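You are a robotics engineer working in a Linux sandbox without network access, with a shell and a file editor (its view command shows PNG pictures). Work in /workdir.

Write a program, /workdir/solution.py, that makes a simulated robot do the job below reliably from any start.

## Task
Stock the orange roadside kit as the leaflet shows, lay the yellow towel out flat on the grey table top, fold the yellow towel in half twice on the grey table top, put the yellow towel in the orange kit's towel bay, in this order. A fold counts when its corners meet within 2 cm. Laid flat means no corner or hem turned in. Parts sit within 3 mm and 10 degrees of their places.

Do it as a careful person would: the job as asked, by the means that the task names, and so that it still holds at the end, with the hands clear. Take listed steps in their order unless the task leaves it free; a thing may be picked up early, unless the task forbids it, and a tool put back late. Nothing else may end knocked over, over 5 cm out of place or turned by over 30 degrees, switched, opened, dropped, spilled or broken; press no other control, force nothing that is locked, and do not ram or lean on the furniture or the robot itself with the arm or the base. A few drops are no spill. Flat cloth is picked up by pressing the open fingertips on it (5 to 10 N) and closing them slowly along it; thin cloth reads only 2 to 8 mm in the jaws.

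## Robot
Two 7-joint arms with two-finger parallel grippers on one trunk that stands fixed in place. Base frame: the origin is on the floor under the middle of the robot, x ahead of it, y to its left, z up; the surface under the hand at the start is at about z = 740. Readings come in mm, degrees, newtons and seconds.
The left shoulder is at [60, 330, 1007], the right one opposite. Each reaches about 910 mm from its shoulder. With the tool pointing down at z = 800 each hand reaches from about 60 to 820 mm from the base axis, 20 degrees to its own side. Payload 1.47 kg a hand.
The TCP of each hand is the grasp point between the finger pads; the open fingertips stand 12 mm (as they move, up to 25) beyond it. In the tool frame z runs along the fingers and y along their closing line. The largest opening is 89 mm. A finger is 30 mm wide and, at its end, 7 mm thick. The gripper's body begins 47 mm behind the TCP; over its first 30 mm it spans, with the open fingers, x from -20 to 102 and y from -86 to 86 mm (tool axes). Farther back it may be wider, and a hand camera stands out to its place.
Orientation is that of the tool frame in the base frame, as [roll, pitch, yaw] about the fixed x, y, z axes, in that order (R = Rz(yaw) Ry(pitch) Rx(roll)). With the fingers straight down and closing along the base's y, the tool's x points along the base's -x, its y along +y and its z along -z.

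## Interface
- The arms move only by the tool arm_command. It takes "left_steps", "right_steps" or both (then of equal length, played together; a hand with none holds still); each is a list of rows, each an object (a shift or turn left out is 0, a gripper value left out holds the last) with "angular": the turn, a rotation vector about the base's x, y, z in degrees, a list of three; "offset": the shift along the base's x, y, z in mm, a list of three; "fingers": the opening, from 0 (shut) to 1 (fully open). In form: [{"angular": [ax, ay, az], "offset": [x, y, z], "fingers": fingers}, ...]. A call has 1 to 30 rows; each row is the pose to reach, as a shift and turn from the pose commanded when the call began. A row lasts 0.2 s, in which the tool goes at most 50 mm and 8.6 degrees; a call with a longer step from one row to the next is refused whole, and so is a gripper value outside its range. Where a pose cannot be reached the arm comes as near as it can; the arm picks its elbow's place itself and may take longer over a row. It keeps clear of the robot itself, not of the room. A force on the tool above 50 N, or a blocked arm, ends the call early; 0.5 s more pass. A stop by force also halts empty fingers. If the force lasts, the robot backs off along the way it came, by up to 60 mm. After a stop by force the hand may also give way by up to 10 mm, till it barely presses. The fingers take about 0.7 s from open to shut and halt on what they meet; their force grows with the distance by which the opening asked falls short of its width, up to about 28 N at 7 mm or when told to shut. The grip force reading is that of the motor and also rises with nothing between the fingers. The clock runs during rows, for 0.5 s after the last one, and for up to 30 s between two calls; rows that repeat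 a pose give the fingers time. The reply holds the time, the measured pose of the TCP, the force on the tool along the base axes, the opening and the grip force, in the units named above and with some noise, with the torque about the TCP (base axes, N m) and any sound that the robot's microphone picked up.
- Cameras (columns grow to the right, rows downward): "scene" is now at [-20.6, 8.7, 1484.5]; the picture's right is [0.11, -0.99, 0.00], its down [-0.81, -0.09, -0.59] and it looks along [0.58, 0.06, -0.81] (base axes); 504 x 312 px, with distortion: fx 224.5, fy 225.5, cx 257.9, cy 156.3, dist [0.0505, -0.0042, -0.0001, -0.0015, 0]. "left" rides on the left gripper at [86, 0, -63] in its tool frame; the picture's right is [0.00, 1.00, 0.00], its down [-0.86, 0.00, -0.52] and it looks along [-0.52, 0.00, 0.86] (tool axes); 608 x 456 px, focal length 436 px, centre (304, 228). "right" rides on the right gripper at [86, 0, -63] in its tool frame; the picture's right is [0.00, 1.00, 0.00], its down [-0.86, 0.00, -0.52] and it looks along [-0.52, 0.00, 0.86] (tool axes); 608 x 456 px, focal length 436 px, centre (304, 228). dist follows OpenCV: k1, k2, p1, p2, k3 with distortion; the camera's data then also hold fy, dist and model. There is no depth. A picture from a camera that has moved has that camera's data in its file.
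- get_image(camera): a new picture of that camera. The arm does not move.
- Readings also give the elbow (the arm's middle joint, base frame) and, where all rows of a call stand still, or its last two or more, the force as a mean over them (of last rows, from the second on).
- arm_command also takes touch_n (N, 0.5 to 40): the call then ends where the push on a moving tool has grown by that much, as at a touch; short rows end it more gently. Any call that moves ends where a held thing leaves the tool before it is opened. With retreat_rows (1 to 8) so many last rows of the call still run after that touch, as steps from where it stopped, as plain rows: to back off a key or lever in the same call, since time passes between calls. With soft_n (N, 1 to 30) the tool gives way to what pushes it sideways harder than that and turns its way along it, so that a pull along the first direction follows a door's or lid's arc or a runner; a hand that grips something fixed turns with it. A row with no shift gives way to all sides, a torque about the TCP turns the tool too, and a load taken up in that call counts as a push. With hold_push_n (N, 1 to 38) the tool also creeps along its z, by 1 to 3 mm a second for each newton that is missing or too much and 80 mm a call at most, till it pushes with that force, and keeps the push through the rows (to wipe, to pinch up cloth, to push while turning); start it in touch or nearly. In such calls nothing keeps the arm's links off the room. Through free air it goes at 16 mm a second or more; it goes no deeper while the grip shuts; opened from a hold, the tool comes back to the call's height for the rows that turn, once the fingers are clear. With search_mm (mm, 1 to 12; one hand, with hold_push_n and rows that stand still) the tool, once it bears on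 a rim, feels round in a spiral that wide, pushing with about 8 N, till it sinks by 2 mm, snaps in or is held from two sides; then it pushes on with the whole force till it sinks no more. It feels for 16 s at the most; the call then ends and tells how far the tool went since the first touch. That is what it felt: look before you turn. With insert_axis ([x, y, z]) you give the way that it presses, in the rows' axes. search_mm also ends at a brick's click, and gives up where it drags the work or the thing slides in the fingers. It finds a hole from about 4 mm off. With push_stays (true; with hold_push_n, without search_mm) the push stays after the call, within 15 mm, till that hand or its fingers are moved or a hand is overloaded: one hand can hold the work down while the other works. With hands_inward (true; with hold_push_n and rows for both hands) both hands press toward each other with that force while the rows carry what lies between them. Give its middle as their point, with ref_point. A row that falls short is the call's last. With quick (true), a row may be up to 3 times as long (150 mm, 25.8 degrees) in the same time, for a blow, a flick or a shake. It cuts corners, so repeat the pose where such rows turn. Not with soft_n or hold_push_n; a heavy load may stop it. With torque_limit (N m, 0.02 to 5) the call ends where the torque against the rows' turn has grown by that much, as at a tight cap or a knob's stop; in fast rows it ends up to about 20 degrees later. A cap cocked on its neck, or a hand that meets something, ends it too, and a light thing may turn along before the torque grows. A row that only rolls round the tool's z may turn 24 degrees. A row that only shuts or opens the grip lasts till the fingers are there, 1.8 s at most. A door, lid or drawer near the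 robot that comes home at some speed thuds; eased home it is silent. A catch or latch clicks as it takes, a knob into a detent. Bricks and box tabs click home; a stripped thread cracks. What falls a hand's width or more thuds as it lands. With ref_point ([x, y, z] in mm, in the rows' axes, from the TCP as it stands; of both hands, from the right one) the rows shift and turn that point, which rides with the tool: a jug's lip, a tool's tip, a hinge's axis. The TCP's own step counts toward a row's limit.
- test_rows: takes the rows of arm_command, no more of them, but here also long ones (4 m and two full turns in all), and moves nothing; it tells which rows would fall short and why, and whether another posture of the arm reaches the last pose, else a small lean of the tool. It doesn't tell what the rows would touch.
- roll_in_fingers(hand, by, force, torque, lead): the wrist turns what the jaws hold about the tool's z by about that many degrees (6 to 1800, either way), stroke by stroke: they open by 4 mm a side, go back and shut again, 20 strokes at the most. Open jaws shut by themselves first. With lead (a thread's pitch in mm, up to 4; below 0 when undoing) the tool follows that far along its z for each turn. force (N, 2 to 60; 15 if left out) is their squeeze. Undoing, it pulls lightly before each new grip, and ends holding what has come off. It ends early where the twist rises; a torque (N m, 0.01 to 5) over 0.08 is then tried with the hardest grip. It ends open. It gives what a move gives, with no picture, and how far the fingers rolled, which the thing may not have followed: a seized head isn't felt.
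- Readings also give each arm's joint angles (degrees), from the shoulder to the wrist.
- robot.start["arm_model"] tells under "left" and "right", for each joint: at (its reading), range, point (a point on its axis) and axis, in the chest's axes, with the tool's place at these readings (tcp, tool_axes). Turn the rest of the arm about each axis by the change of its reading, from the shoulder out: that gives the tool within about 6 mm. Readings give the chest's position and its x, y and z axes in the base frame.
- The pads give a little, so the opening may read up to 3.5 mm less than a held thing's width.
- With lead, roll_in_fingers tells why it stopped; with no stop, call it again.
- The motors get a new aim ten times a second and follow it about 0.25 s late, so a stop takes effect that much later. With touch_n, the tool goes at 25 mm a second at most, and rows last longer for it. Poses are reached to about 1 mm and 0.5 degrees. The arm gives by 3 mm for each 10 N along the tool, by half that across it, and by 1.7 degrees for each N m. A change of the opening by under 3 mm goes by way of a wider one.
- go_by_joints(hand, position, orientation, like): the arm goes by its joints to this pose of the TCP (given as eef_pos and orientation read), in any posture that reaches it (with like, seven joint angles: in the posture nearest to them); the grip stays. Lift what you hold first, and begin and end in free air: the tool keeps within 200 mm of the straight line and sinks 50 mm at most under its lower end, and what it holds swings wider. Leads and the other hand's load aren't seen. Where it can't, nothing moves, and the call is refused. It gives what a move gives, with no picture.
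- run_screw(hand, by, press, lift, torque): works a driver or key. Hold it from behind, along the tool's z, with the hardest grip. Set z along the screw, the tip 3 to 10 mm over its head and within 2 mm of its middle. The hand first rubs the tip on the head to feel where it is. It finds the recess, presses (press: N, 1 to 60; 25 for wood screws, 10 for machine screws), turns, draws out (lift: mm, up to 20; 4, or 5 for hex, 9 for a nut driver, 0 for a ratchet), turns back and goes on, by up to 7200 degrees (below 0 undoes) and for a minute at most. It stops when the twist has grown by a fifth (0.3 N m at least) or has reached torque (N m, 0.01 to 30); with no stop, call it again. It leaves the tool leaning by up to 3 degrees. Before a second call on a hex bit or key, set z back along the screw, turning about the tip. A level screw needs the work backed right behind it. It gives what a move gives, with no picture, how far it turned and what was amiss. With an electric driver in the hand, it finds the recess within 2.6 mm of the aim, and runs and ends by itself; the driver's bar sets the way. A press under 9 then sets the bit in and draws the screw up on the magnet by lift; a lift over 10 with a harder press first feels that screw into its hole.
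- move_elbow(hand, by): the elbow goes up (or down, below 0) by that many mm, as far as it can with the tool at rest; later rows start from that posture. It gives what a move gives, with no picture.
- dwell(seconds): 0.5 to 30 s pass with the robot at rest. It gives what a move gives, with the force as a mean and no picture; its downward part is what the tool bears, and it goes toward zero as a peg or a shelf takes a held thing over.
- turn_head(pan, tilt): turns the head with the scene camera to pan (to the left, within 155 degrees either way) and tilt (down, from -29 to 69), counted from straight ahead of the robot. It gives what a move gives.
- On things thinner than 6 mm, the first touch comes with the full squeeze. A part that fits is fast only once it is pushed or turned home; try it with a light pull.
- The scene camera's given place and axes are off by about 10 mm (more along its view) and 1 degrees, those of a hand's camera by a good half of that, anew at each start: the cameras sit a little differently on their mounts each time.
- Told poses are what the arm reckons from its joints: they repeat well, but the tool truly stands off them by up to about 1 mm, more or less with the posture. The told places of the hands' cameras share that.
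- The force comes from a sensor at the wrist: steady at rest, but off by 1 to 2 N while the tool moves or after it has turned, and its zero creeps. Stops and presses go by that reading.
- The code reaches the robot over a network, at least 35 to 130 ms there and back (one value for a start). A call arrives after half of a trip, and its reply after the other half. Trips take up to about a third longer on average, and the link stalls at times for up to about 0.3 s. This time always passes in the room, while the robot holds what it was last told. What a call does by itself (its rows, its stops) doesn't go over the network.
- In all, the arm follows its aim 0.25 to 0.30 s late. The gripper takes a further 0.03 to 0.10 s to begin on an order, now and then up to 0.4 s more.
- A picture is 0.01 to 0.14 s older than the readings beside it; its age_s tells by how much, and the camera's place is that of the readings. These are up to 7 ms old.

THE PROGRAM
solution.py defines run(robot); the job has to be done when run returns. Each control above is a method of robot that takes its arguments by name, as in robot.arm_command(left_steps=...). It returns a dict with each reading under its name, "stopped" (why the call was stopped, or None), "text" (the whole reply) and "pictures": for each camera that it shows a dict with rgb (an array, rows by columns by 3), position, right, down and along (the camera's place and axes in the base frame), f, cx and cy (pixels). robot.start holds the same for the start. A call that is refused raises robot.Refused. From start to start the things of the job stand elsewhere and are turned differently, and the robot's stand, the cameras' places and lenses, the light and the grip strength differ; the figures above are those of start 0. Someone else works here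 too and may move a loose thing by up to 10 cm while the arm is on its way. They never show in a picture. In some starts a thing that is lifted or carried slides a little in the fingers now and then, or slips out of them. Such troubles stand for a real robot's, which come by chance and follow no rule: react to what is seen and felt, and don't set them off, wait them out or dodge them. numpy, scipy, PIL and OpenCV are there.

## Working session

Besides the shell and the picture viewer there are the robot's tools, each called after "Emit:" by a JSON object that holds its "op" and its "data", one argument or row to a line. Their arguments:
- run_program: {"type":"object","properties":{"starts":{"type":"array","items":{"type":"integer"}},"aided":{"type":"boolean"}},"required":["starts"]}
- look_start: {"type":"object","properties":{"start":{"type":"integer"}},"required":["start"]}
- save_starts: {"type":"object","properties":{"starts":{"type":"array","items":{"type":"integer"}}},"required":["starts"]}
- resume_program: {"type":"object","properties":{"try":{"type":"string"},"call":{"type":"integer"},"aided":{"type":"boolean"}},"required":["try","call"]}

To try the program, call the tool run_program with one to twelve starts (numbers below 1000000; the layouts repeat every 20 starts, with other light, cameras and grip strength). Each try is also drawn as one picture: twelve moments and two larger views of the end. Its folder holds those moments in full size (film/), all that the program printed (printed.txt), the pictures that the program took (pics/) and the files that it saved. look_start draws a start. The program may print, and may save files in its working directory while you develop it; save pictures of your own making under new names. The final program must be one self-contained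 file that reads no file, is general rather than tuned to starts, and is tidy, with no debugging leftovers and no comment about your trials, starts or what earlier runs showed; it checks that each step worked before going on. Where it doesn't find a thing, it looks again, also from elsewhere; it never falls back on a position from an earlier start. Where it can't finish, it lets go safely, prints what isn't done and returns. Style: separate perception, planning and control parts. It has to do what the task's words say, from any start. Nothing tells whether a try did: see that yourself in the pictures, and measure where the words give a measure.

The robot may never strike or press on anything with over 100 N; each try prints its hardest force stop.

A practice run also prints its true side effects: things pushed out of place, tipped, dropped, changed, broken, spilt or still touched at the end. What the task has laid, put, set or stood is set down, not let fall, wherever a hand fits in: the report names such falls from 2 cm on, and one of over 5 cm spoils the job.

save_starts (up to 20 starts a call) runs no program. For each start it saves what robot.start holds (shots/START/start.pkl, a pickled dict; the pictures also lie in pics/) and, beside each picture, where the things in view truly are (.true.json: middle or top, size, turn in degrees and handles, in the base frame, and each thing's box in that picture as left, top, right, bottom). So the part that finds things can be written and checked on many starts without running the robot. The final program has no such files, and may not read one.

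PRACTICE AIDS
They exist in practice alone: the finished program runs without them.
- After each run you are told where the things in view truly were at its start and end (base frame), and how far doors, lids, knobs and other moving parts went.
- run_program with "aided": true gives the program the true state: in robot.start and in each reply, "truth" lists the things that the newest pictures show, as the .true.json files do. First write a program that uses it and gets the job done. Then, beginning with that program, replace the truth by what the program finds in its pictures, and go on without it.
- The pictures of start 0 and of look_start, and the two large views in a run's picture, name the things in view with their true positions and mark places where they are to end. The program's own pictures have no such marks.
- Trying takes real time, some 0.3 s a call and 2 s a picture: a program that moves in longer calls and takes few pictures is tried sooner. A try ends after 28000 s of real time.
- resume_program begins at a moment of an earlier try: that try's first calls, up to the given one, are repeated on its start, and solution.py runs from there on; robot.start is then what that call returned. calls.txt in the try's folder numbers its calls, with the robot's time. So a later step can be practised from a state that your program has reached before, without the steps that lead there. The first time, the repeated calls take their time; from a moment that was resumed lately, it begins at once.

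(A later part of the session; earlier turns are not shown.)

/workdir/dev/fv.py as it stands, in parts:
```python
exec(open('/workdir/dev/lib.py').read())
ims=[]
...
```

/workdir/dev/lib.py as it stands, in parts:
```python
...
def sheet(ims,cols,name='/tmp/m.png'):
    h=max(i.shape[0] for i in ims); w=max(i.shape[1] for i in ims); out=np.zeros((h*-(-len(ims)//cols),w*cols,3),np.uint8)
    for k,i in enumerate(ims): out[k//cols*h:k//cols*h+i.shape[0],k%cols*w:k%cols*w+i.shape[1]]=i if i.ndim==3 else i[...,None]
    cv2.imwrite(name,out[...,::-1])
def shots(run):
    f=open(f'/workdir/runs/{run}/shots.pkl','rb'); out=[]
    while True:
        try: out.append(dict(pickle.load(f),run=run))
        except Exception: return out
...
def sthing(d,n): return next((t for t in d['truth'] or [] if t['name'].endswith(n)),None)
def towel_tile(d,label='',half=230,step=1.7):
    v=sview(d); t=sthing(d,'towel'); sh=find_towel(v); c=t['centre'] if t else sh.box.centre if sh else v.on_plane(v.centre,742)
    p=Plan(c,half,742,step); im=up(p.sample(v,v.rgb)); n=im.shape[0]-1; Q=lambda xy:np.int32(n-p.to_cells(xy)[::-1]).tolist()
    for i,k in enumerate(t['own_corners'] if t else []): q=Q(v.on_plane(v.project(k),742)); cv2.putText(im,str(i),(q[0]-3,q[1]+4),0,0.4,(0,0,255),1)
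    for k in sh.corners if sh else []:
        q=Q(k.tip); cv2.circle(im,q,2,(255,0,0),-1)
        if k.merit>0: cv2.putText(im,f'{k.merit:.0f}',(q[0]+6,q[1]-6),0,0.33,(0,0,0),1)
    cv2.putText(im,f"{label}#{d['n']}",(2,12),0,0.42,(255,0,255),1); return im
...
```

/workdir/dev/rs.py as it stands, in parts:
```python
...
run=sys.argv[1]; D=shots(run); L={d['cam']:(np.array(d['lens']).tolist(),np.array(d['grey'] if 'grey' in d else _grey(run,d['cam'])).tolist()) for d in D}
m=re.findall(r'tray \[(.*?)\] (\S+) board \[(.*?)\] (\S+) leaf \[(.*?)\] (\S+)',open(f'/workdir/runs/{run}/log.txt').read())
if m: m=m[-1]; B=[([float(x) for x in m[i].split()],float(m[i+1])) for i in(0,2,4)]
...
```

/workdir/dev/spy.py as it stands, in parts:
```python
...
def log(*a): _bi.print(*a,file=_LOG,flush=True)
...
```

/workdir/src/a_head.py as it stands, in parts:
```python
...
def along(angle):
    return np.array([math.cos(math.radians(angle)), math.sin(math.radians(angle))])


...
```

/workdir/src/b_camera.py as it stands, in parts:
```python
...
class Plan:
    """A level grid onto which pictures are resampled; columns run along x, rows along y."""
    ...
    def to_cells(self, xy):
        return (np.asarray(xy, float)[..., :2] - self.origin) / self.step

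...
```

View /tmp/m.png

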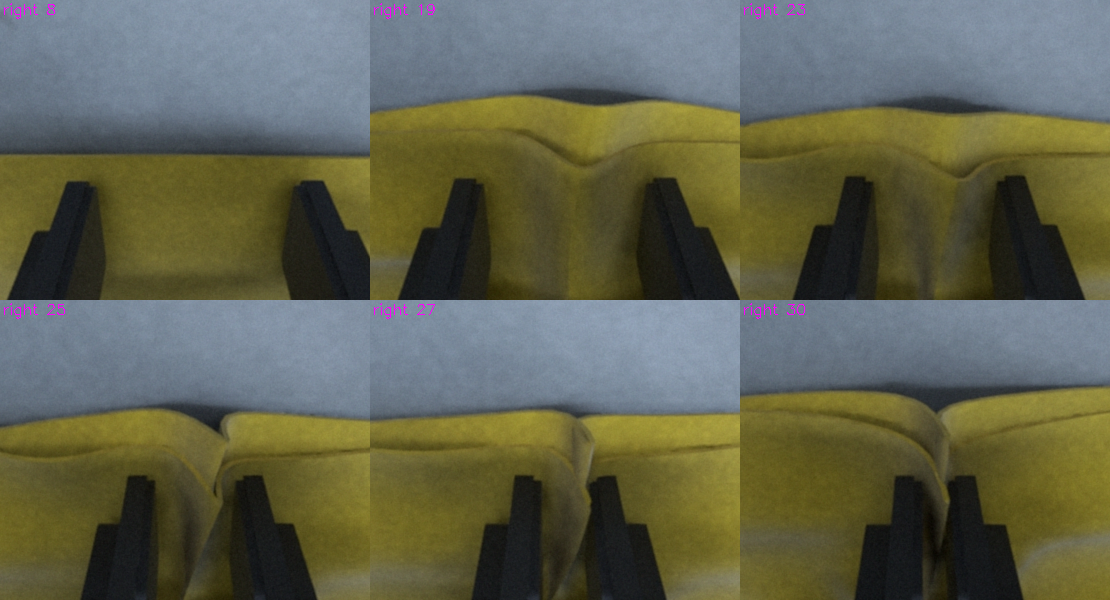

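```bash
cd /workdir; cat dev/lib.py | head -80; cat dev/ga.py; grep -E "^[<>]|PINCH|ABREAST|PRINT" runs/045_start35/log.txt | cut -c1-200 | head -70
```

```text
import glob,pickle,sys
exec('\n'.join(open(f).read() for f in sorted(glob.glob('/workdir/src/*.py'))))
np.set_printoptions(precision=1,suppress=True,linewidth=200)
CAL=pickle.load(open('/workdir/dev/cal004.pkl','rb'))
S4=[3,5,7,10,11,12,13,15,17,18]
def data(s): return pickle.load(open(f'/workdir/runs/004_start{s}/data.pkl','rb'))
import functools
data=functools.cache(data)
@functools.cache
def _grey(run,cam): return Lens({'rgb':cv2.imread(f'/workdir/runs/{run}/pics/000_{cam}.png')[...,::-1]}).grey
class L_:
    def __init__(s,grey,error): s.grey=np.float32(grey); s.error=np.array(error,float)
def view(s,d): return View(d['pic'],L_(_grey(f'004_start{s}',d['hand']),CAL.get((s,d['hand']),np.zeros(6))),d['hand']!='scene')
def up(im): return np.ascontiguousarray(np.swapaxes(im,0,1)[::-1,::-1])
def sheet(ims,cols,name='/tmp/m.png'):
    h=max(i.shape[0] for i in ims); w=max(i.shape[1] for i in ims); out=np.zeros((h*-(-len(ims)//cols),w*cols,3),np.uint8)
    for k,i in enumerate(ims): out[k//cols*h:k//cols*h+i.shape[0],k%cols*w:k%cols*w+i.shape[1]]=i if i.ndim==3 else i[...,None]
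    cv2.imwrite(name,out[...,::-1])
def shots(run):
    f=open(f'/workdir/runs/{run}/shots.pkl','rb'); out=[]
    while True:
        try: out.append(dict(pickle.load(f),run=run))
        except Exception: return out
def sview(d): return View(d['pic'],L_(d['grey'] if 'grey' in d else _grey(d['run'],d['cam']),d['lens']),d['cam']!='scene')
def sthing(d,n): return next((t for t in d['truth'] or [] if t['name'].endswith(n)),None)
def towel_tile(d,label='',half=230,step=1.7):
    v=sview(d); t=sthing(d,'towel'); sh=find_towel(v); c=t['centre'] if t else sh.box.centre if sh else v.on_plane(v.centre,742)
    p=Plan(c,half,742,step); im=up(p.sample(v,v.rgb)); n=im.shape[0]-1; Q=lambda xy:np.int32(n-p.to_cells(xy)[::-1]).tolist()
    for i,k in enumerate(t['own_corners'] if t else []): q=Q(v.on_plane(v.project(k),742)); cv2.putText(im,str(i),(q[0]-3,q[1]+4),0,0.4,(0,0,255),1)
    for k in sh.corners if sh else []:
        q=Q(k.tip); cv2.circle(im,q,2,(255,0,0),-1)
        if k.merit>0: cv2.putText(im,f'{k.merit:.0f}',(q[0]+6,q[1]-6),0,0.33,(0,0,0),1)
    cv2.putText(im,f"{label}#{d['n']}",(2,12),0,0.42,(255,0,255),1); return im
S36=[100,101,102,103,104,105,107,108,111,112,113,115]
@functools.lru_cache(2)
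def run36(s):
    "dict tag -> list of (View, shot); parts under ('part',i); plus truth"
    D=shots(f'036_start{s}'); L={d['cam']:d['lens'] for d in D}; out={}
    for d in D:
        d['lens']=L[d['cam']]; t=d['stack'][0]
        key=(t,d['cam']) if isinstance(t,str) else ('part',t[1]['name'],tuple(t[1]['centre'])) if t[0]=='part' else t
        out.setdefault(key,[]).append(sview(d))
    return out,pickle.load(open(f'/workdir/runs/036_start{s}/known.pkl','rb'))
def known(K,n): return next((t for k,t in K.items() if k[0].endswith(n)),None)
def part_tile(v,c,p=None,shade=None,half=42,n=170):
    h=half/v.mm_per_pixel(c); u=v.project(c); g=np.dstack(np.meshgrid(*[np.linspace(-h,h,n)]*2))+u
    im=cv2.remap(v.rgb,np.float32(g),None,cv2.INTER_CUBIC) if not shade else np.uint8(255*np.nan_to_num(v.shade(shade,g,0.3),nan=.5))[...,None].repeat(3,2)
    for sh,*r in p.kind.pieces if p else []:
        H=cv2.convexHull(np.float32(v.project(p.frame.apply(ring_points(tuple(r))))))[:,0]
        for q in resample(H,count=30): cv2.circle(im,np.int32(np.rint((q-u+h)/(2*h)*(n-1))).tolist(),0,(255,0,255),-1)
    return im
def surveys(run,D=None):
    "yields (n, rough, close, wide, shots)"
    D=D or shots(run); G=[]
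    for d in D:
        if d['stack']==['survey']:
            if d['cam']=='scene' and (not G or G[-1][-1]['cam']!='scene'): G.append([])
            G[-1].append(d)
    L={d['cam']:d['lens'] for d in D}
    for g in G:
        if len(g)<21: continue
        V={h:[sview(dict(d,lens=L[h])) for d in g if d['cam']==h] for h in('left','right','scene')}
        f=lambda p,c,s:find_pattern(p,V['scene'][-1:],Box(np.array(c,float),0,s),330,36)
        rough=Bench(f(TRAY_RIM,(500,350),TRAY_SIZE),f(BOARD,(480,-260),BOARD_SIZE),f(LEAFLET,(720,50),(0,0)))
        yield g[0]['n'],rough,{h:V[h][:4] for h in HANDS},{h:V[h][4:] for h in HANDS},g
def ptext(p): return 'NONE' if not p else f"{p.name} {p.centre} t{p.tilt:.0f} h{heading(p.axis):.0f} s{p.score:.2f}"
def true_bench(s):
    import json
    T=[t for f in glob.glob(f'/workdir/shots/{s%20}/pics/*.true.json') for t in (lambda j:j if isinstance(j,list) else j.get('things',j))(json.load(open(f)))]
    g=lambda n,size:(lambda t:Box(np.array(t['centre'][:2]),t['yaw']+90,size))(next(t for t in T if t['name'].endswith(n))); l=g('leaflet',(0,0)) if any(t['name'].endswith('leaflet') for t in T) else Box(g('tray',0).centre+[300,-300],0)
    B=Bench(g('tray',TRAY_SIZE),g('board',BOARD_SIZE),Box(l.apply([-96.5,0]),l.yaw)); B.parts=[seated_part(h,B.tray) for h in HOLES]
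    B.corners=np.array(next(t for t in T if t['name'].endswith('towel'))['own_corners']); return B
"per relay: grip distance to nearest true corner, widths, and resulting corner geometry"
import sys,glob,re,ast,numpy as np
for d in sorted(glob.glob(f'/workdir/runs/{sys.argv[1]}_start*'),key=lambda d:int(d.split('start')[1])):
    T=None; pend=None; fz=''
    for l in open(d+'/log.txt'):
        m=re.search(r'# (\d+) .*TOWEL (\[\[.*\]\]) (\S+) (\S+)',l)
        if m:
            T=np.array(ast.literal_eval(m[2])); n=m[1]
            if pend: print(pend,fz,'-> #'+n,m[3],'sides',[f'{i}{(i+1)%4}:{int(np.linalg.norm(T[i]-T[(i+1)%4]))}' for i in range(4)],T[:,2]-740); pend=None
        if re.match(r'>+ relay',l): flip='True' in l; inrelay=True; k=-9
        if l.startswith('PINCH (52') and 'left' in l and 'right' in l:
            g=ast.literal_eval(l[l.index('{'):l.rindex('}')+1]); s=d.split('start')[1]+(' F ' if flip else ' - ')
            for h,(p,yaw,w) in g.items():
                i=np.linalg.norm(T[:,:2]-p,axis=1).argmin(); v=T[i,:2]-p; a=np.radians(yaw)
                s+=f"{h[0]}:c{i} {abs(v@[-np.sin(a),np.cos(a)]):.0f}/{abs(v@[np.cos(a),np.sin(a)]):.0f} w{w} "
            pend=s
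        if l.startswith('ABREAST'): k=0; pend+=' S'+l.split()[1]
        if re.match(r'>+ unpinch',l) and pend: k=1
        elif pend and k==1: fz=' Fz'+str(re.findall(r'F\[[^,]*,[^,]*,([^\]]*)\]',l)); k=2
> spread
>> look:left:0:31
<< look:left:0:31 @ 39 SHEET c[434.3 -71.2] yaw 39.3 size[215.6 140.1] share 0.344 over 18.2 gaps[12.7 24.3  0.6 14.9] whole True
>> smooth
<< smooth @ 39 
>> draw_out:right:False
PINCH (52, 39, 26, 13) {'right': ([503.4, -78.7], -83, 2.7)} 
>>> unpinch
<<< unpinch @ 60 
<< draw_out:right:False @ 60 
>> look:left:0:31
<< look:left:0:31 @ 64 SHEET c[447.3 -97.2] yaw 2.0 size[226.9 156.1] share 0.417 over 31.4 gaps[24.1 23.9 -5.3 27. ] whole True
>> smooth
<< smooth @ 64 
>> relay:True
PINCH (52, 39, 26, 13) {'left': ([557.3, -26.9], -78, 3.5), 'right': ([360.4, -129.5], -45, 2.3)} 
ABREAST 224
>>> unpinch
<<< unpinch @ 89 
<< relay:True @ 89 
>> look:left:0:31
<< look:left:0:31 @ 93 SHEET c[518.6 -44.8] yaw 16.3 size[163.6 201.5] share 0.414 over 45.0 gaps[ 20.5   1.8 -10.6  37.1] whole True
>> smooth
<< smooth @ 93 
>> relay:False
PINCH (52, 39, 26, 13) {'left': ([544.2, 84.2], -15, 3.1), 'right': ([608.2, -106.5], -55, 2.7)} 
ABREAST 301
>>> unpinch
<<< unpinch @ 118 
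<< relay:False @ 118 
>> look:left:0:31
<< look:left:0:31 @ 122 SHEET c[510.5 -25.9] yaw -2.2 size[138.2 241.1] share 0.413 over 62.2 gaps[ 34.2 -15.1   6.9  42.3] whole True
>> smooth
<< smooth @ 122 
>> draw_out:right:True
PINCH (52, 39, 26, 13) {'right': ([430.2, -74.5], -124, 2.7)} 
>>> unpinch
<<< unpinch @ 144 
<< draw_out:right:True @ 144 
>> look:left:0:31
<< look:left:0:31 @ 148 SHEET c[405.9 -20.6] yaw 43.2 size[265.  146.9] share 0.505 over 64.8 gaps[ 5.8 27.6 24.5 37.5] whole True
>> smooth
<< smooth @ 148 
>> relay:True
PINCH (52, 39, 26, 13) {'left': ([385.7, 57.2], 84, 3.5), 'right': ([295.9, -146.0], -23, 2.3)} 
ABREAST 225
>>> unpinch
<<< unpinch @ 172 
<< relay:True @ 172 
>> look:left:0:31
<< look:left:0:31 @ 176 SHEET c[506.2 -50. ] yaw 8.9 size[146.2 239.8] share 0.398 over 32.8 gaps[50.8 -0.1 19.4 33.8] whole True
>> smooth
<< smooth @ 176 
>> relay:False
PINCH (52, 39, 26, 13) {'left': ([519.0, 54.2], -14, 5.1), 'right': ([558.1, -155.5], -72, 2.3)} 
ABREAST 211
>>> unpinch
<<< unpinch @ 200 
<< relay:False @ 200 
>> look:left:0:31
<< look:left:0:31 @ 204 SHEET c[488.2 -16.2] yaw -28.9 size[161.5 207.5] share 0.425 over 42.9 gaps[  3.6 -15.1  27.5  38. ] whole True
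>> smooth
<< smooth @ 204 
>> draw_out:right:True
PINCH (52, 39, 26, 13) {'right': ([407.0, -72.3], -114, 2.3)} 
>>> unpinch
<<< unpinch @ 228 
<< draw_out:right:True @ 228 
>> look:left:0:31
<< look:left:0:31 @ 232 SHEET c[382.8 -54.4] yaw -27.7 size[119.2 183.8] share 0.316 over 71.5 gaps[ 0.3 36.3 -5.  15.4] whole True
```

```bash
cd /workdir && cat > dev/sq.py <<'EOF'
"sq.py RUN.. [-n max] [-f first]: towel looks with the grips that followed"
exec(open('/workdir/dev/lib.py').read())
import re,ast
A=sys.argv[1:]; opt=lambda k,d:int(A[A.index(k)+1]) if k in A else d
N,F,C=opt('-n',6),opt('-f',0),opt('-c',6)
ims=[]
for run in [a for a in A if 'start' in a]:
    G={}; n=0; fl={}
    for l in open(f'/workdir/runs/{run}/log.txt'):
        m=re.search(r'# (\d+) get_image',l)
        if m: n=int(m[1])
        m=re.match(r'>+ (relay|draw_out|wipe|fold|stow)(\S*)',l)
        if m: fl[n]=m[1][:2]+m[2].replace('True','T').replace('False','').replace('left','').replace('right','').replace(':','')
        if l.startswith('PINCH'): G.setdefault(n,ast.literal_eval(l[l.index('{'):l.rindex('}')+1]))
    D=[d for d in shots(run) if d['stack'][-1:] and d['stack'][-1].startswith('look:left') and d['n']>=F and sthing(d,'towel') and 'survey' not in d['stack']][:N]
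    for d in D:
        half,step=215,1.7
        im=towel_tile(d,run.split('start')[1]+' '+fl.get(d['n'],''),half,step); p=Plan(sthing(d,'towel')['centre'],half,742,step); k=im.shape[0]-1; Q=lambda xy:np.int32(k-p.to_cells(xy)[::-1]).tolist()
        for h,(s,yaw,w) in G.get(d['n'],{}).items():
            s=np.array(s); cv2.line(im,Q(s+26*along(yaw+90)),Q(s-26*along(yaw+90)),(0,255,0) if h=='left' else (255,255,255),1)
        ims.append(im)
    ims+=[ims[-1]*0]*(-len(D)%C)
sheet(ims,C)
EOF
python3 dev/sq.py 045_start35 045_start50 -n 12
```

```text
(no output)
```

View /tmp/m.png

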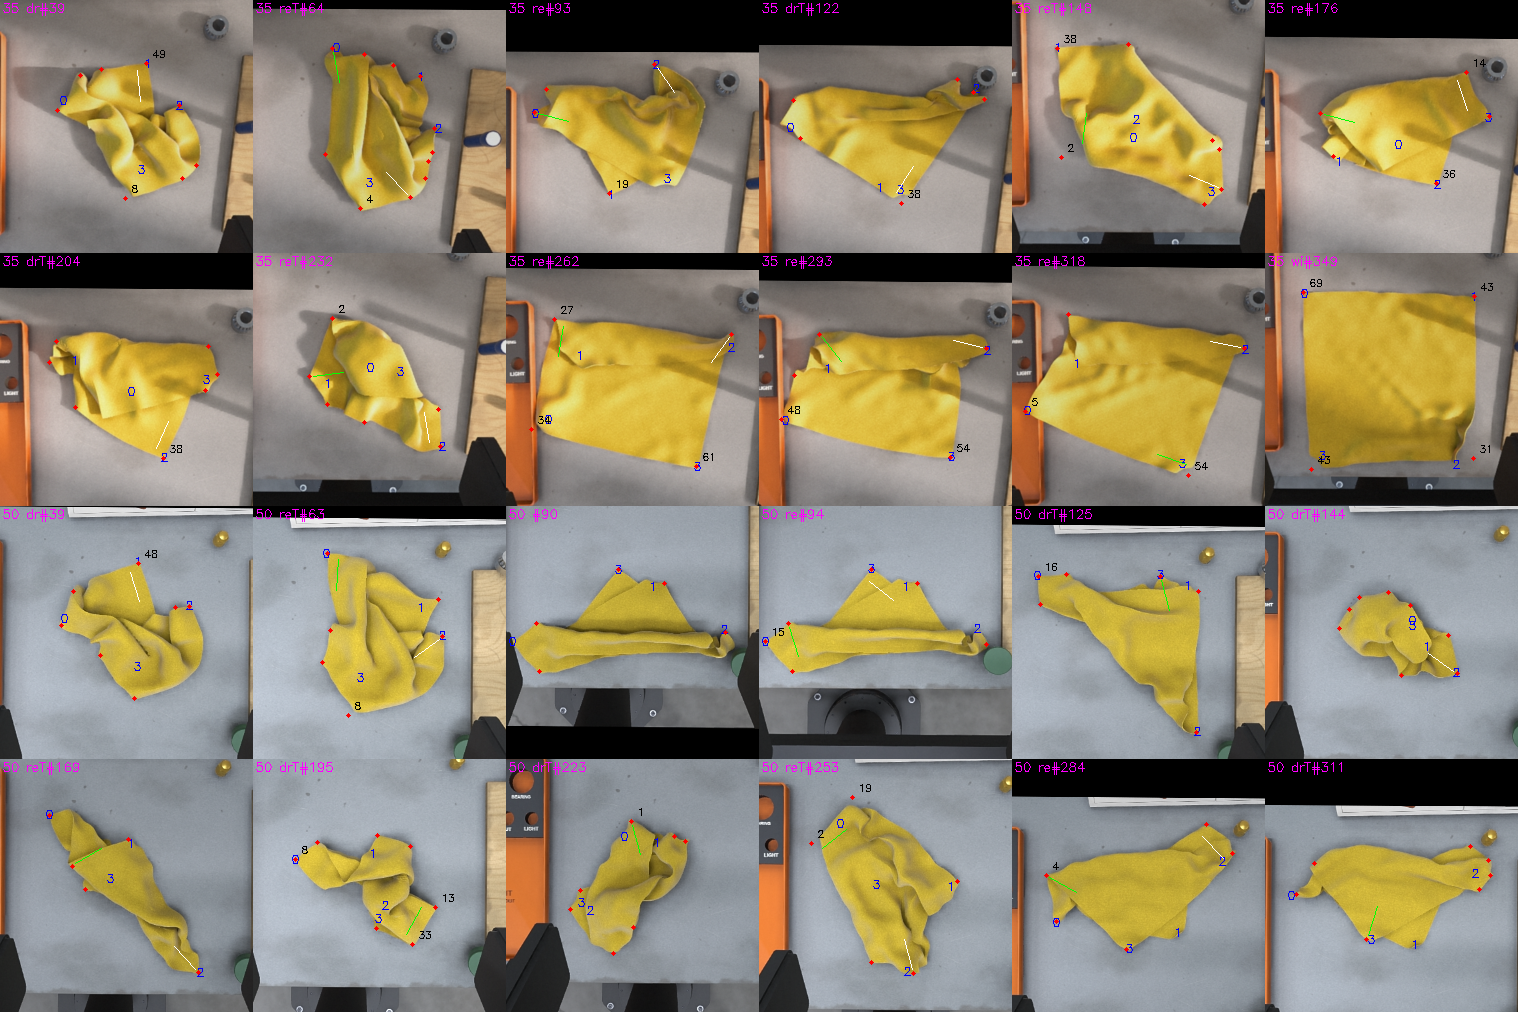

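```bash
cd /workdir && ls runs | grep 045 | tr '\n' ' '; python3 dev/sq.py $(ls runs | grep 045 | grep -v -E "t35|t50" | head -10) -n 3; python3 dev/ga.py 045 | awk '{if(c[$1]++<3)print}' | cut -c1-200
```

```text
045_start10 045_start15 045_start26 045_start30 045_start35 045_start46 045_start50 045_start55 045_start6 045_start66 045_start70 045_start75 6 F l:c1 38/17 w3.2 r:c2 37/21 w2.8  S254  Fz['-0.1', '0.3'] -> #90 0.84 sides ['01:224', '12:273', '23:192', '30:293'] [ 1  6 16 13]
6 - l:c0 37/20 w2.8 r:c3 32/15 w2.8  S257  Fz['0.2', '-0.2'] -> #118 1.0 sides ['01:293', '12:295', '23:295', '30:296'] [1 1 1 5]
6 F l:c0 104/33 w3.6 r:c3 111/15 w7.2  S250  Fz['0.9', '0.3'] -> #231 0.31 sides ['01:24', '12:296', '23:23', '30:296'] [1 1 1 7]
10 F l:c0 34/19 w2.2 r:c1 33/21 w2.2  S256  Fz['0.1', '0.3'] -> #91 0.81 sides ['01:292', '12:210', '23:293', '30:191'] [7 3 1 1]
10 - l:c3 33/20 w3.0 r:c2 35/18 w3.0  S256  Fz['0.2', '-0.1'] -> #117 1.0 sides ['01:293', '12:297', '23:293', '30:294'] [1 1 1 1]
10 F l:c0 71/17 w3.7 r:c2 33/34 w5.2  S228  Fz['0.3', '0.3'] -> #250 0.36 sides ['01:273', '12:102', '23:197', '30:77'] [2 1 1 1]
15 F l:c3 5/20 w2.8 r:c1 38/18 w3.2  S309  Fz['0.4', '0.1'] -> #93 0.65 sides ['01:201', '12:291', '23:283', '30:236'] [1 2 1 1]
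15 - l:c2 36/21 w2.4 r:c1 38/19 w2.8  S253  Fz['0.0', '0.2'] -> #122 0.98 sides ['01:295', '12:288', '23:266', '30:295'] [6 2 1 1]
15 F l:c2 47/66 w2.4 r:c1 34/20 w2.8  S260  Fz['1.5', '-0.1'] -> #301 0.53 sides ['01:254', '12:138', '23:268', '30:107'] [ 2  1  4 14]
26 F l:c3 13/8 w3.1 r:c1 36/20 w2.8  S255  Fz['0.0', '0.0'] -> #90 0.68 sides ['01:294', '12:220', '23:127', '30:231'] [1 1 1 1]
26 - l:c0 37/19 w2.4 r:c1 36/20 w2.8  S257  Fz['0.2', '-0.1'] -> #119 1.0 sides ['01:292', '12:293', '23:288', '30:293'] [1 1 1 1]
26 F l:c3 37/11 w2.8 r:c1 34/18 w3.5  S269  Fz['0.9', '0.7'] -> #202 0.51 sides ['01:249', '12:18', '23:290', '30:212'] [ 1 28 27  1]
30 F l:c3 15/23 w3.2 r:c1 26/5 w2.9  S304  Fz['0.3', '0.4'] -> #92 0.6 sides ['01:150', '12:223', '23:219', '30:159'] [1 1 1 1]
30 - l:c2 35/20 w2.3 r:c1 2/9 w2.9  S219  Fz['-0.1', '0.0'] -> #120 0.96 sides ['01:295', '12:292', '23:234', '30:274'] [6 2 1 1]
30 F l:c0 36/20 w3.2 r:c1 38/20 w2.3  S251  Fz['-0.4', '-0.4'] -> #198 0.82 sides ['01:289', '12:220', '23:277', '30:176'] [ 7  4  8 15]
35 F l:c0 34/4 w3.5 r:c3 35/33 w2.3  S224  Fz['0.1', '0.2'] -> #93 0.44 sides ['01:189', '12:233', '23:192', '30:251'] [1 1 5 1]
35 - l:c0 34/2 w3.1 r:c2 30/0 w2.7  S301  Fz['-0.2', '-0.1'] -> #122 0.44 sides ['01:183', '12:233', '23:212', '30:215'] [1 1 5 1]
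35 F l:c0 6/82 w3.5 r:c3 17/12 w2.3  S225  Fz['-0.3', '0.1'] -> #176 0.41 sides ['01:102', '12:170', '23:143', '30:161'] [2 8 1 1]
46 F l:c1 36/19 w3.1 r:c2 41/22 w2.9  S251  Fz['0.0', '0.8'] -> #92 0.86 sides ['01:224', '12:283', '23:209', '30:293'] [ 1  5 22 14]
46 - l:c0 34/19 w3.1 r:c3 35/15 w2.9  S257  Fz['0.0', '0.4'] -> #120 1.0 sides ['01:294', '12:292', '23:295', '30:294'] [1 1 1 7]
46 F l:c1 35/13 w3.6 r:c2 14/25 w7.9  S243  Fz['0.1', '0.0'] -> #281 0.44 sides ['01:45', '12:259', '23:77', '30:221'] [ 21  21 -38   1]
50 F l:c0 35/22 w3.1 r:c2 33/3 w3.5  S317  Fz['-0.4', '4.7'] -> #90 0.38 sides ['01:256', '12:138', '23:204', '30:218'] [ 2  1 10  7]
50 - l:c0 15/48 w2.4 r:c1 27/30 w3.1  S179  Fz['0.3', '-0.3'] -> #125 0.45 sides ['01:258', '12:248', '23:273', '30:210'] [1 1 5 1]
50 F l:c3 10/51 w3.1 r:c2 33/1 w1.8   Fz['0.3', '-0.3'] -> #195 0.26 sides ['01:132', '12:89', '23:26', '30:172'] [ 7 10  1  1]
55 F l:c0 33/2 w2.9 r:c3 9/21 w3.1  S235  Fz['-0.2', '0.4'] -> #93 0.73 sides ['01:197', '12:296', '23:118', '30:251'] [1 1 1 2]
55 - l:c1 39/21 w2.4 r:c2 39/18 w2.4  S257  Fz['-0.2', '-0.2'] -> #119 1.0 sides ['01:297', '12:294', '23:294', '30:289'] [4 1 1 1]
55 F l:c0 57/28 w7.2 r:c3 16/44 w3.6  S259  Fz['2.1', '0.2'] -> #225 0.28 sides ['01:51', '12:283', '23:100', '30:287'] [1 1 1 1]
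66 F l:c1 37/19 w2.4 r:c2 40/20 w2.4  S246  Fz['0.3', '-0.2'] -> #90 0.83 sides ['01:221', '12:271', '23:169', '30:292'] [ 1  6  6 12]
66 - l:c0 37/18 w2.9 r:c3 35/16 w2.4  S259  Fz['-0.2', '-0.1'] -> #117 0.99 sides ['01:293', '12:296', '23:294', '30:294'] [1 1 1 5]
66 F l:c0 20/79 w2.4 r:c2 37/1 w1.6  S219  Fz['0.5', '0.4'] -> #247 0.41 sides ['01:178', '12:284', '23:255', '30:223'] [1 1 4 1]
70 F l:c3 15/22 w3.2 r:c1 38/22 w2.7  S318  Fz['0.0', '-0.1'] -> #98 0.68 sides ['01:197', '12:296', '23:222', '30:174'] [1 1 1 1]
70 - l:c2 38/19 w2.7 r:c1 36/23 w2.7  S255  Fz['0.0', '0.1'] -> #127 0.99 sides ['01:288', '12:295', '23:275', '30:271'] [8 1 1 1]
70 F l:c3 16/1 w3.2 r:c0 39/17 w2.7  S261  Fz['2.2', '0.4'] -> #182 0.89 sides ['01:219', '12:297', '23:228', '30:283'] [4 1 1 3]
75 F l:c3 4/7 w2.3 r:c1 36/17 w3.1  S303  Fz['0.4', '-0.1'] -> #91 0.64 sides ['01:205', '12:292', '23:218', '30:179'] [1 2 1 4]
75 - l:c2 33/22 w2.3 r:c1 36/16 w2.3  S256  Fz['-0.1', '-0.2'] -> #121 1.0 sides ['01:295', '12:295', '23:295', '30:289'] [6 3 1 1]
75 F l:c3 44/7 w4.4 r:c1 28/5 w4.4  S192  Fz['0.0', '2.0'] -> #282 0.32 sides ['01:14', '12:223', '23:30', '30:258'] [ 1  3 20  2]
```

View /tmp/m.png

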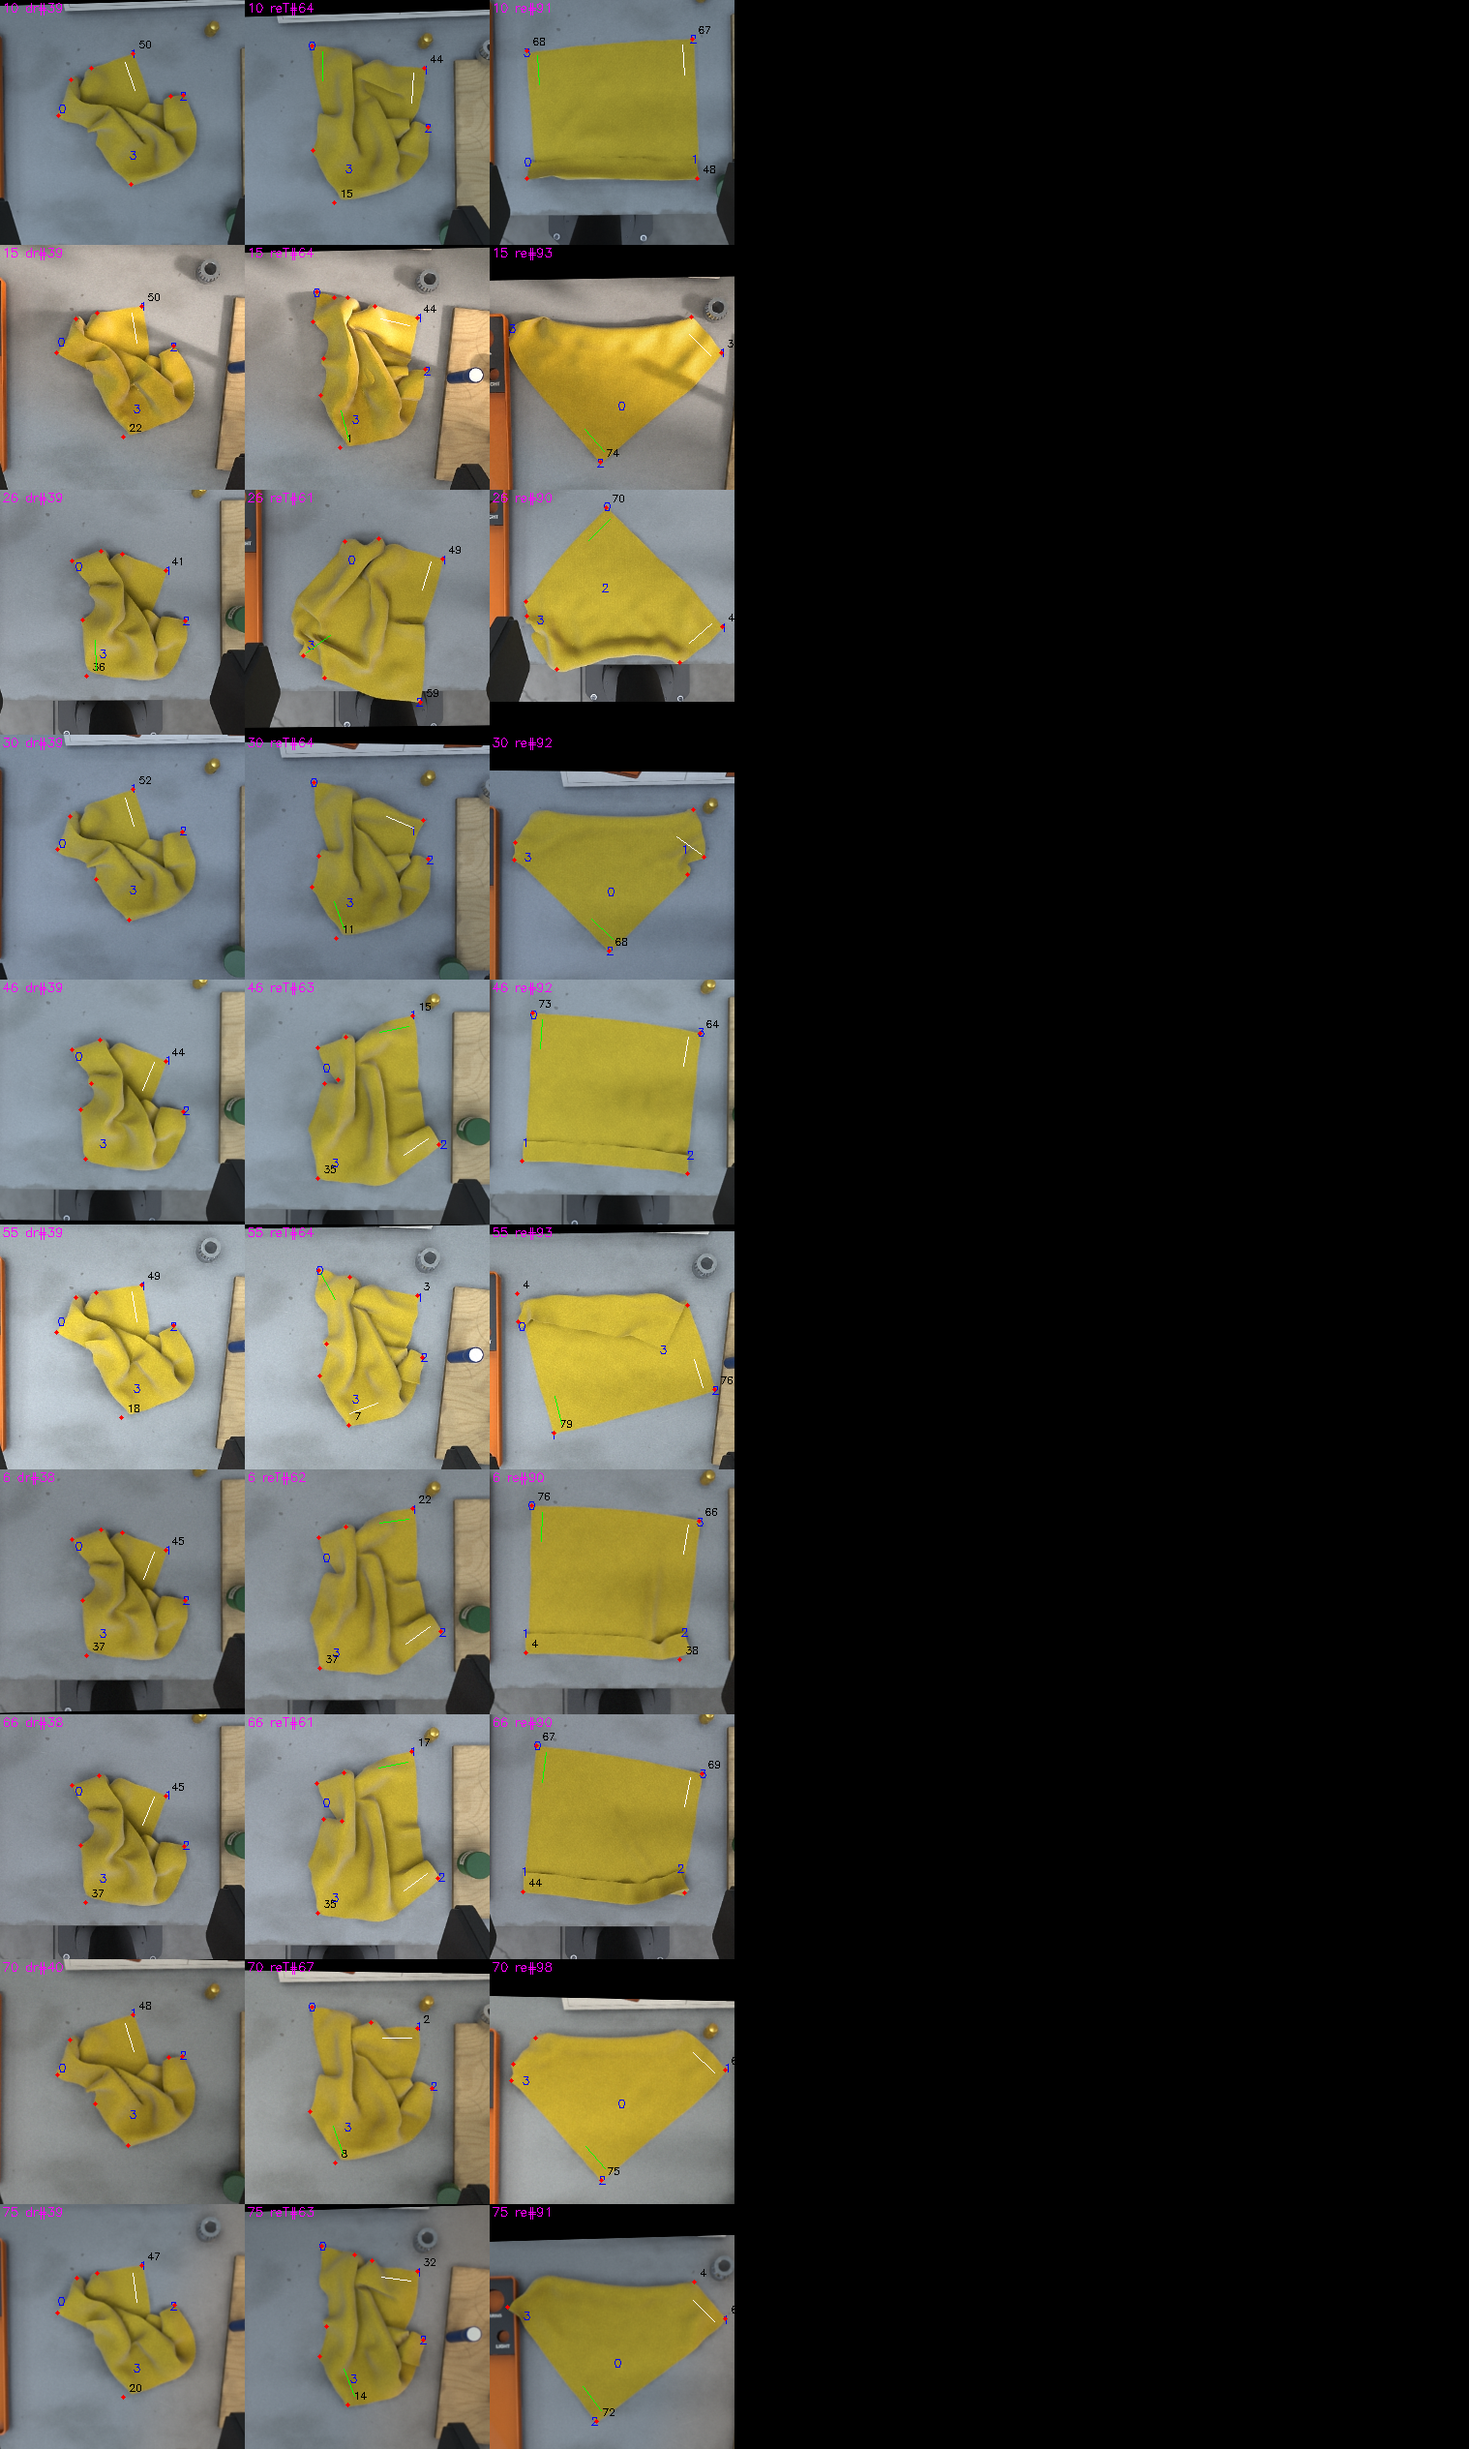

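```bash
cd /workdir && for s in 6 46 66 10 30 15 35; do echo $s; grep -E "TOWEL" runs/045_start$s/log.txt | awk '$2>=38 && $2<68' | cut -c1-140 | tail -2; grep -m1 PINCH runs/045_start$s/log.txt; done; cat src/d2_bench.py
```

```text
6
  # 38 get_image left TOWEL [[546, 80, 741], [539, -78, 741], [451, -109, 741], [393, 37, 742]] 0.37 793.0
  # 62 get_image left TOWEL [[561, 54, 741], [647, -102, 741], [429, -151, 741], [394, 37, 742]] 0.56 792.0
PINCH (52, 39, 26, 13) {'right': ([512.3, -46.0], -111, 3.2)} 
46
  # 39 get_image left TOWEL [[546, 80, 741], [539, -78, 741], [451, -109, 741], [393, 37, 742]] 0.37 793.0
  # 63 get_image left TOWEL [[561, 53, 741], [654, -100, 741], [427, -153, 741], [394, 37, 742]] 0.56 792.0
PINCH (52, 39, 26, 13) {'right': ([511.6, -44.2], -112, 2.9)} 
66
  # 38 get_image left TOWEL [[546, 80, 741], [539, -78, 741], [451, -109, 741], [393, 37, 742]] 0.37 793.0
  # 61 get_image left TOWEL [[560, 53, 741], [651, -100, 741], [429, -150, 741], [394, 37, 742]] 0.55 792.0
PINCH (52, 39, 26, 13) {'right': ([511.1, -44.6], -112, 2.9)} 
10
  # 39 get_image left TOWEL [[509, 43, 741], [605, -84, 741], [531, -170, 741], [427, -82, 741]] 0.38 795.0
  # 64 get_image left TOWEL [[638, -22, 745], [597, -222, 741], [495, -225, 741], [423, -85, 741]] 0.51 787.0
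PINCH (52, 39, 26, 13) {'right': ([564.8, -77.8], -71, 3.0)} 
30
  # 39 get_image left TOWEL [[509, 43, 741], [605, -84, 741], [531, -170, 741], [427, -82, 741]] 0.38 795.0
  # 64 get_image left TOWEL [[635, -21, 746], [552, -196, 741], [501, -225, 741], [425, -83, 741]] 0.48 790.0
PINCH (52, 39, 26, 13) {'right': ([563.0, -77.3], -73, 2.9)} 
15
  # 39 get_image left TOWEL [[478, 52, 741], [542, -93, 741], [471, -147, 741], [361, -81, 741]] 0.37 796.0
  # 64 get_image left TOWEL [[583, -13, 743], [539, -193, 744], [444, -198, 767], [361, -81, 741]] 0.45 787.0
PINCH (52, 39, 26, 13) {'right': ([503.4, -78.8], -82, 3.2)} 
35
  # 39 get_image left TOWEL [[478, 51, 741], [542, -93, 741], [471, -147, 741], [361, -81, 741]] 0.37 796.0
  # 64 get_image left TOWEL [[591, -24, 742], [542, -170, 741], [451, -188, 771], [362, -81, 741]] 0.44 780.0
PINCH (52, 39, 26, 13) {'right': ([503.4, -78.7], -83, 2.7)} 
# =============================================================================
# Perception: the whole table
# =============================================================================

HEAP_HEIGHT = 56.0


@dataclass
class Bench:
    """What stands where on the table."""
    tray: Box
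    board: Box
    leaflet: Box
    towel: Sheet = None
    parts: list = field(default_factory=list)

    @property
    def bay(self):
        return Box(self.tray.apply(BAY_MIDDLE), self.tray.yaw, BAY_SIZE)

    @property
    def front(self):
        """How near to the robot things may lie."""
        return self.tray.corners[:, 0].min() - 25

    @property
    def middle(self):
        """The middle of the free table between the tray and the board, with room for the hands before the leaflet."""
        back = self.leaflet.apply([(0, -170), (0, 170)])[:, 0].min()
        return np.array([np.clip(back - 205, *self.tray.centre[0] + np.array([-50, -20])),
                         (self.tray.corners[:, 1].min() + self.board.corners[:, 1].max()) / 2])

    def floor(self, points):
        height = np.full(np.shape(points)[:-1], TABLE_Z)
        inner = replace(self.tray, size=TRAY_SIZE - 14)
        for box, z in ((self.board, BOARD_Z), (self.tray, RIM_Z), (inner, FOAM_Z), (self.bay, BAY_Z)):
            height = np.where((np.abs(box.local(points)) < box.size / 2 + 1).all(axis=-1), z, height)
        return height

    def open_places(self):
        """Everywhere that a loose part can lie in plain view."""
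        places = grid_over(Box(self.middle + [90, -20], 0, np.array([640.0, 1160.0])), 5)
        ahead, aside = self.leaflet.local(places).T
        places = places[(ahead < -8) | (np.abs(aside) > LEAFLET_SIZE[1] / 2 + 8)]
        places = places[places[:, 0] > self.front - 35]
        for part in self.parts:
            places = places[np.linalg.norm(places - part.centre[:2], axis=1) > part.kind.radius + 8]
        return places[[outside_by(self.towel.outline, place) > 6 for place in places]] if self.towel else places

    def leaflet_points(self):
        face = grid_over(Box(np.array([LEAFLET_SIZE[0] / 2, 0]), 0, LEAFLET_SIZE), 22)
        run, rise = np.outer(along(LEAFLET_SLOPE), face[:, 0])
        points = np.column_stack([self.leaflet.apply(np.column_stack([run, face[:, 1]])), TABLE_Z + rise])
        edges = points[np.abs(face[:, 1]) > LEAFLET_SIZE[1] / 2 - 1]
        return np.vstack([points, *(edges - np.outer(edges[:, 2] - TABLE_Z, UP) * share for share in np.arange(1, 9) / 8)])

    def towel_points(self):
        places = np.vstack([grid_over(self.towel.box, 16), self.towel.outline[::6]]) if self.towel else []
        insets = [-outside_by(self.towel.outline, place) for place in places]
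        return np.reshape([at_height(place, TABLE_Z + min(10 + 2 * inset, HEAP_HEIGHT))
                           for place, inset in zip(places, insets) if inset > -1], (-1, 3))

    def obstacles(self, but=None):
        """Points on everything that stands up from the floor."""
        return np.vstack([self.leaflet_points, self.towel_points, *(part.surface() for part in self.parts if part is not but)])


def read_bench(rough, close, wide):
    """The bench with all parts that each hand's close and wide views show, and the holes that are still empty."""
    sheets = filter(None, (find_towel(view) for hand in HANDS for view in wide[hand][:3]))
    bench = Bench(find_pattern(TRAY_RIM, close["left"], rough.tray, 50, 8),
                  find_pattern(BOARD, wide["right"][:3], rough.board, 50, 8),
                  find_pattern(LEAFLET, wide["left"][3:5], rough.leaflet, 60, 8) or rough.leaflet,
                  max(sheets, key=lambda sheet: (sheet.whole, -sheet.share if sheet.whole else sheet.share), default=None))
    if not bench.tray or not bench.board:
        return None, None
    empty = [hole for hole in HOLES if not is_filled(hole, bench.tray, close["left"])]
    if empty:
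        bench.tray = find_pattern(pattern_of(empty), close["left"], bench.tray, 6, 0) or bench.tray
    bench.parts = [seated_part(hole, bench.tray) for hole in HOLES if hole not in empty]
    views = [view for hand in HANDS for view in wide[hand] + close[hand]]
    for view, points in itertools.product(views, [bench.leaflet_points] + [part.surface() for part in bench.parts]):
        view.hide(points)
    bench.parts += find_parts([hole.name for hole in empty], views, bench.open_places(), bench.floor)
    return bench, empty
```

```bash
cd /workdir && for s in 15 55 75 10 30 6 46; do echo $s; awk '/^> fold:2/{f=1} /^< fold:2/{f=0} f' runs/045_start$s/log.txt | grep -A3 "^PINCH" | grep -v BAD | grep " arm " | sed -E 's/F\[[^]]*\] //g; s/M\[[^]]*\] //g' | cut -c1-330 | head -2; done
```

```text
15
  # 181 arm 330.3 894 l p[396.6,-244.9,885.9] w6.4 o[179.8,0.0,0.2] j[41,47,30,65,-23,71,70] r p[271.1,-244.3,886.0] w14.0 o[-179.8,0.1,179.9] j[9,-48,13,168,11,59,-166]  
  # 182 arm 334.3 921 l p[397.3,-34.5,786.2] w6.0 o[138.1,-0.1,0.4] j[-29,47,57,141,-37,-3,51] r p[271.3,-35.1,785.7] w13.6 o[-138.2,0.0,180.0] j[26,35,42,114,-34,85,-90] STOP stopped in row 16 (left hand): the arm was blocked (arm near the other arm); the commanded pose is now the measured one {'stops so far': 1}
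55
  # 156 arm 256.7 742 l p[395.1,-244.1,886.2] w7.6 o[180.0,-0.1,0.0] j[38,49,36,65,-28,73,73] r p[270.8,-244.0,886.5] w4.0 o[-179.2,-0.4,-179.8] j[10,-48,13,168,10,60,-166]  
  # 157 arm 260.2 770 l p[396.4,-45.0,790.2] w7.2 o[138.9,0.0,0.0] j[-27,46,58,139,-35,-2,51] r p[272.1,-47.4,792.9] w4.0 o[-138.5,-0.1,179.9] j[25,31,41,117,-33,83,-92] STOP stopped in row 15 (left hand): the arm was blocked (arm near the other arm); the commanded pose is now the measured one {'stops so far': 1}
75
  # 162 arm 278.8 841 l p[395.4,-245.8,885.8] w8.0 o[-179.9,-0.1,-0.1] j[39,49,35,64,-27,73,72] r p[270.5,-244.9,886.1] w5.2 o[179.9,0.0,-179.9] j[11,-48,11,168,10,59,-166]  
  # 163 arm 282.6 871 l p[396.7,-3.3,771.6] w7.6 o[138.2,-0.1,0.3] j[-34,48,56,143,-40,-3,49] r p[270.6,-4.4,772.5] w5.2 o[-137.9,-0.1,179.9] j[33,40,38,107,-34,86,-90]  {'the left wrist leant on something, up to 8 N': ''}
10
  # 154 arm 250.3 721 l p[446.8,-209.4,885.7] w6.3 o[-179.9,0.1,-0.1] j[35,47,31,66,-23,72,65] r p[321.8,-209.5,885.6] w4.1 o[179.9,-0.1,179.8] j[4,-32,20,158,13,52,-166]  
  # 155 arm 254.7 754 l p[446.7,30.1,772.4] w3.7 o[138.1,-0.2,-0.2] j[-47,62,63,135,-57,13,53] r p[322.2,30.1,772.0] w4.1 o[-138.2,-0.1,-180.0] j[33,49,38,92,-39,93,-93]  
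30
  # 277 arm 489.9 1375 l p[445.4,-213.5,885.7] w4.9 o[180.0,-0.2,-0.2] j[34,49,34,65,-26,72,67] r p[320.9,-213.6,885.8] w4.9 o[-179.9,-0.2,-179.9] j[5,-32,19,159,12,52,-166]  
  # 278 arm 494.2 1404 l p[445.4,25.7,772.6] w4.9 o[137.9,0.0,0.1] j[-46,61,62,135,-55,11,52] r p[321.4,26.1,772.1] w4.9 o[-137.8,-0.1,-179.9] j[33,48,37,93,-38,93,-93]  
6
  # 155 arm 245.0 678 l p[566.5,38.2,776.8] w3.2 o[-179.9,0.2,1.0] j[-7,47,45,97,-40,53,55] r p[441.8,37.2,776.3] w13.6 o[-180.0,0.0,-179.1] j[15,31,29,113,-23,41,-121]  
  # 156 arm 245.8 683 l p[566.6,37.9,769.8] w3.2 o[-179.9,0.2,1.0] j[-7,47,45,97,-41,53,55] r p[441.0,37.2,768.9] w13.6 o[-179.9,0.0,-179.1] j[16,31,29,113,-23,40,-120]  
46
  # 158 arm 273.0 835 l p[495.8,-176.1,886.5] w7.2 o[-179.8,-0.1,-0.3] j[21,56,52,63,-42,78,67] r p[370.7,-174.7,886.1] w7.7 o[179.9,0.2,-179.8] j[1,-18,24,148,10,48,-161]  
  # 159 arm 277.3 881 l p[495.7,64.3,773.0] w7.2 o[138.1,0.0,-0.1] j[-56,82,72,126,-68,33,52] r p[370.6,65.3,771.8] w7.2 o[-137.9,0.0,-179.9] j[41,55,29,74,-38,98,-101]  
```

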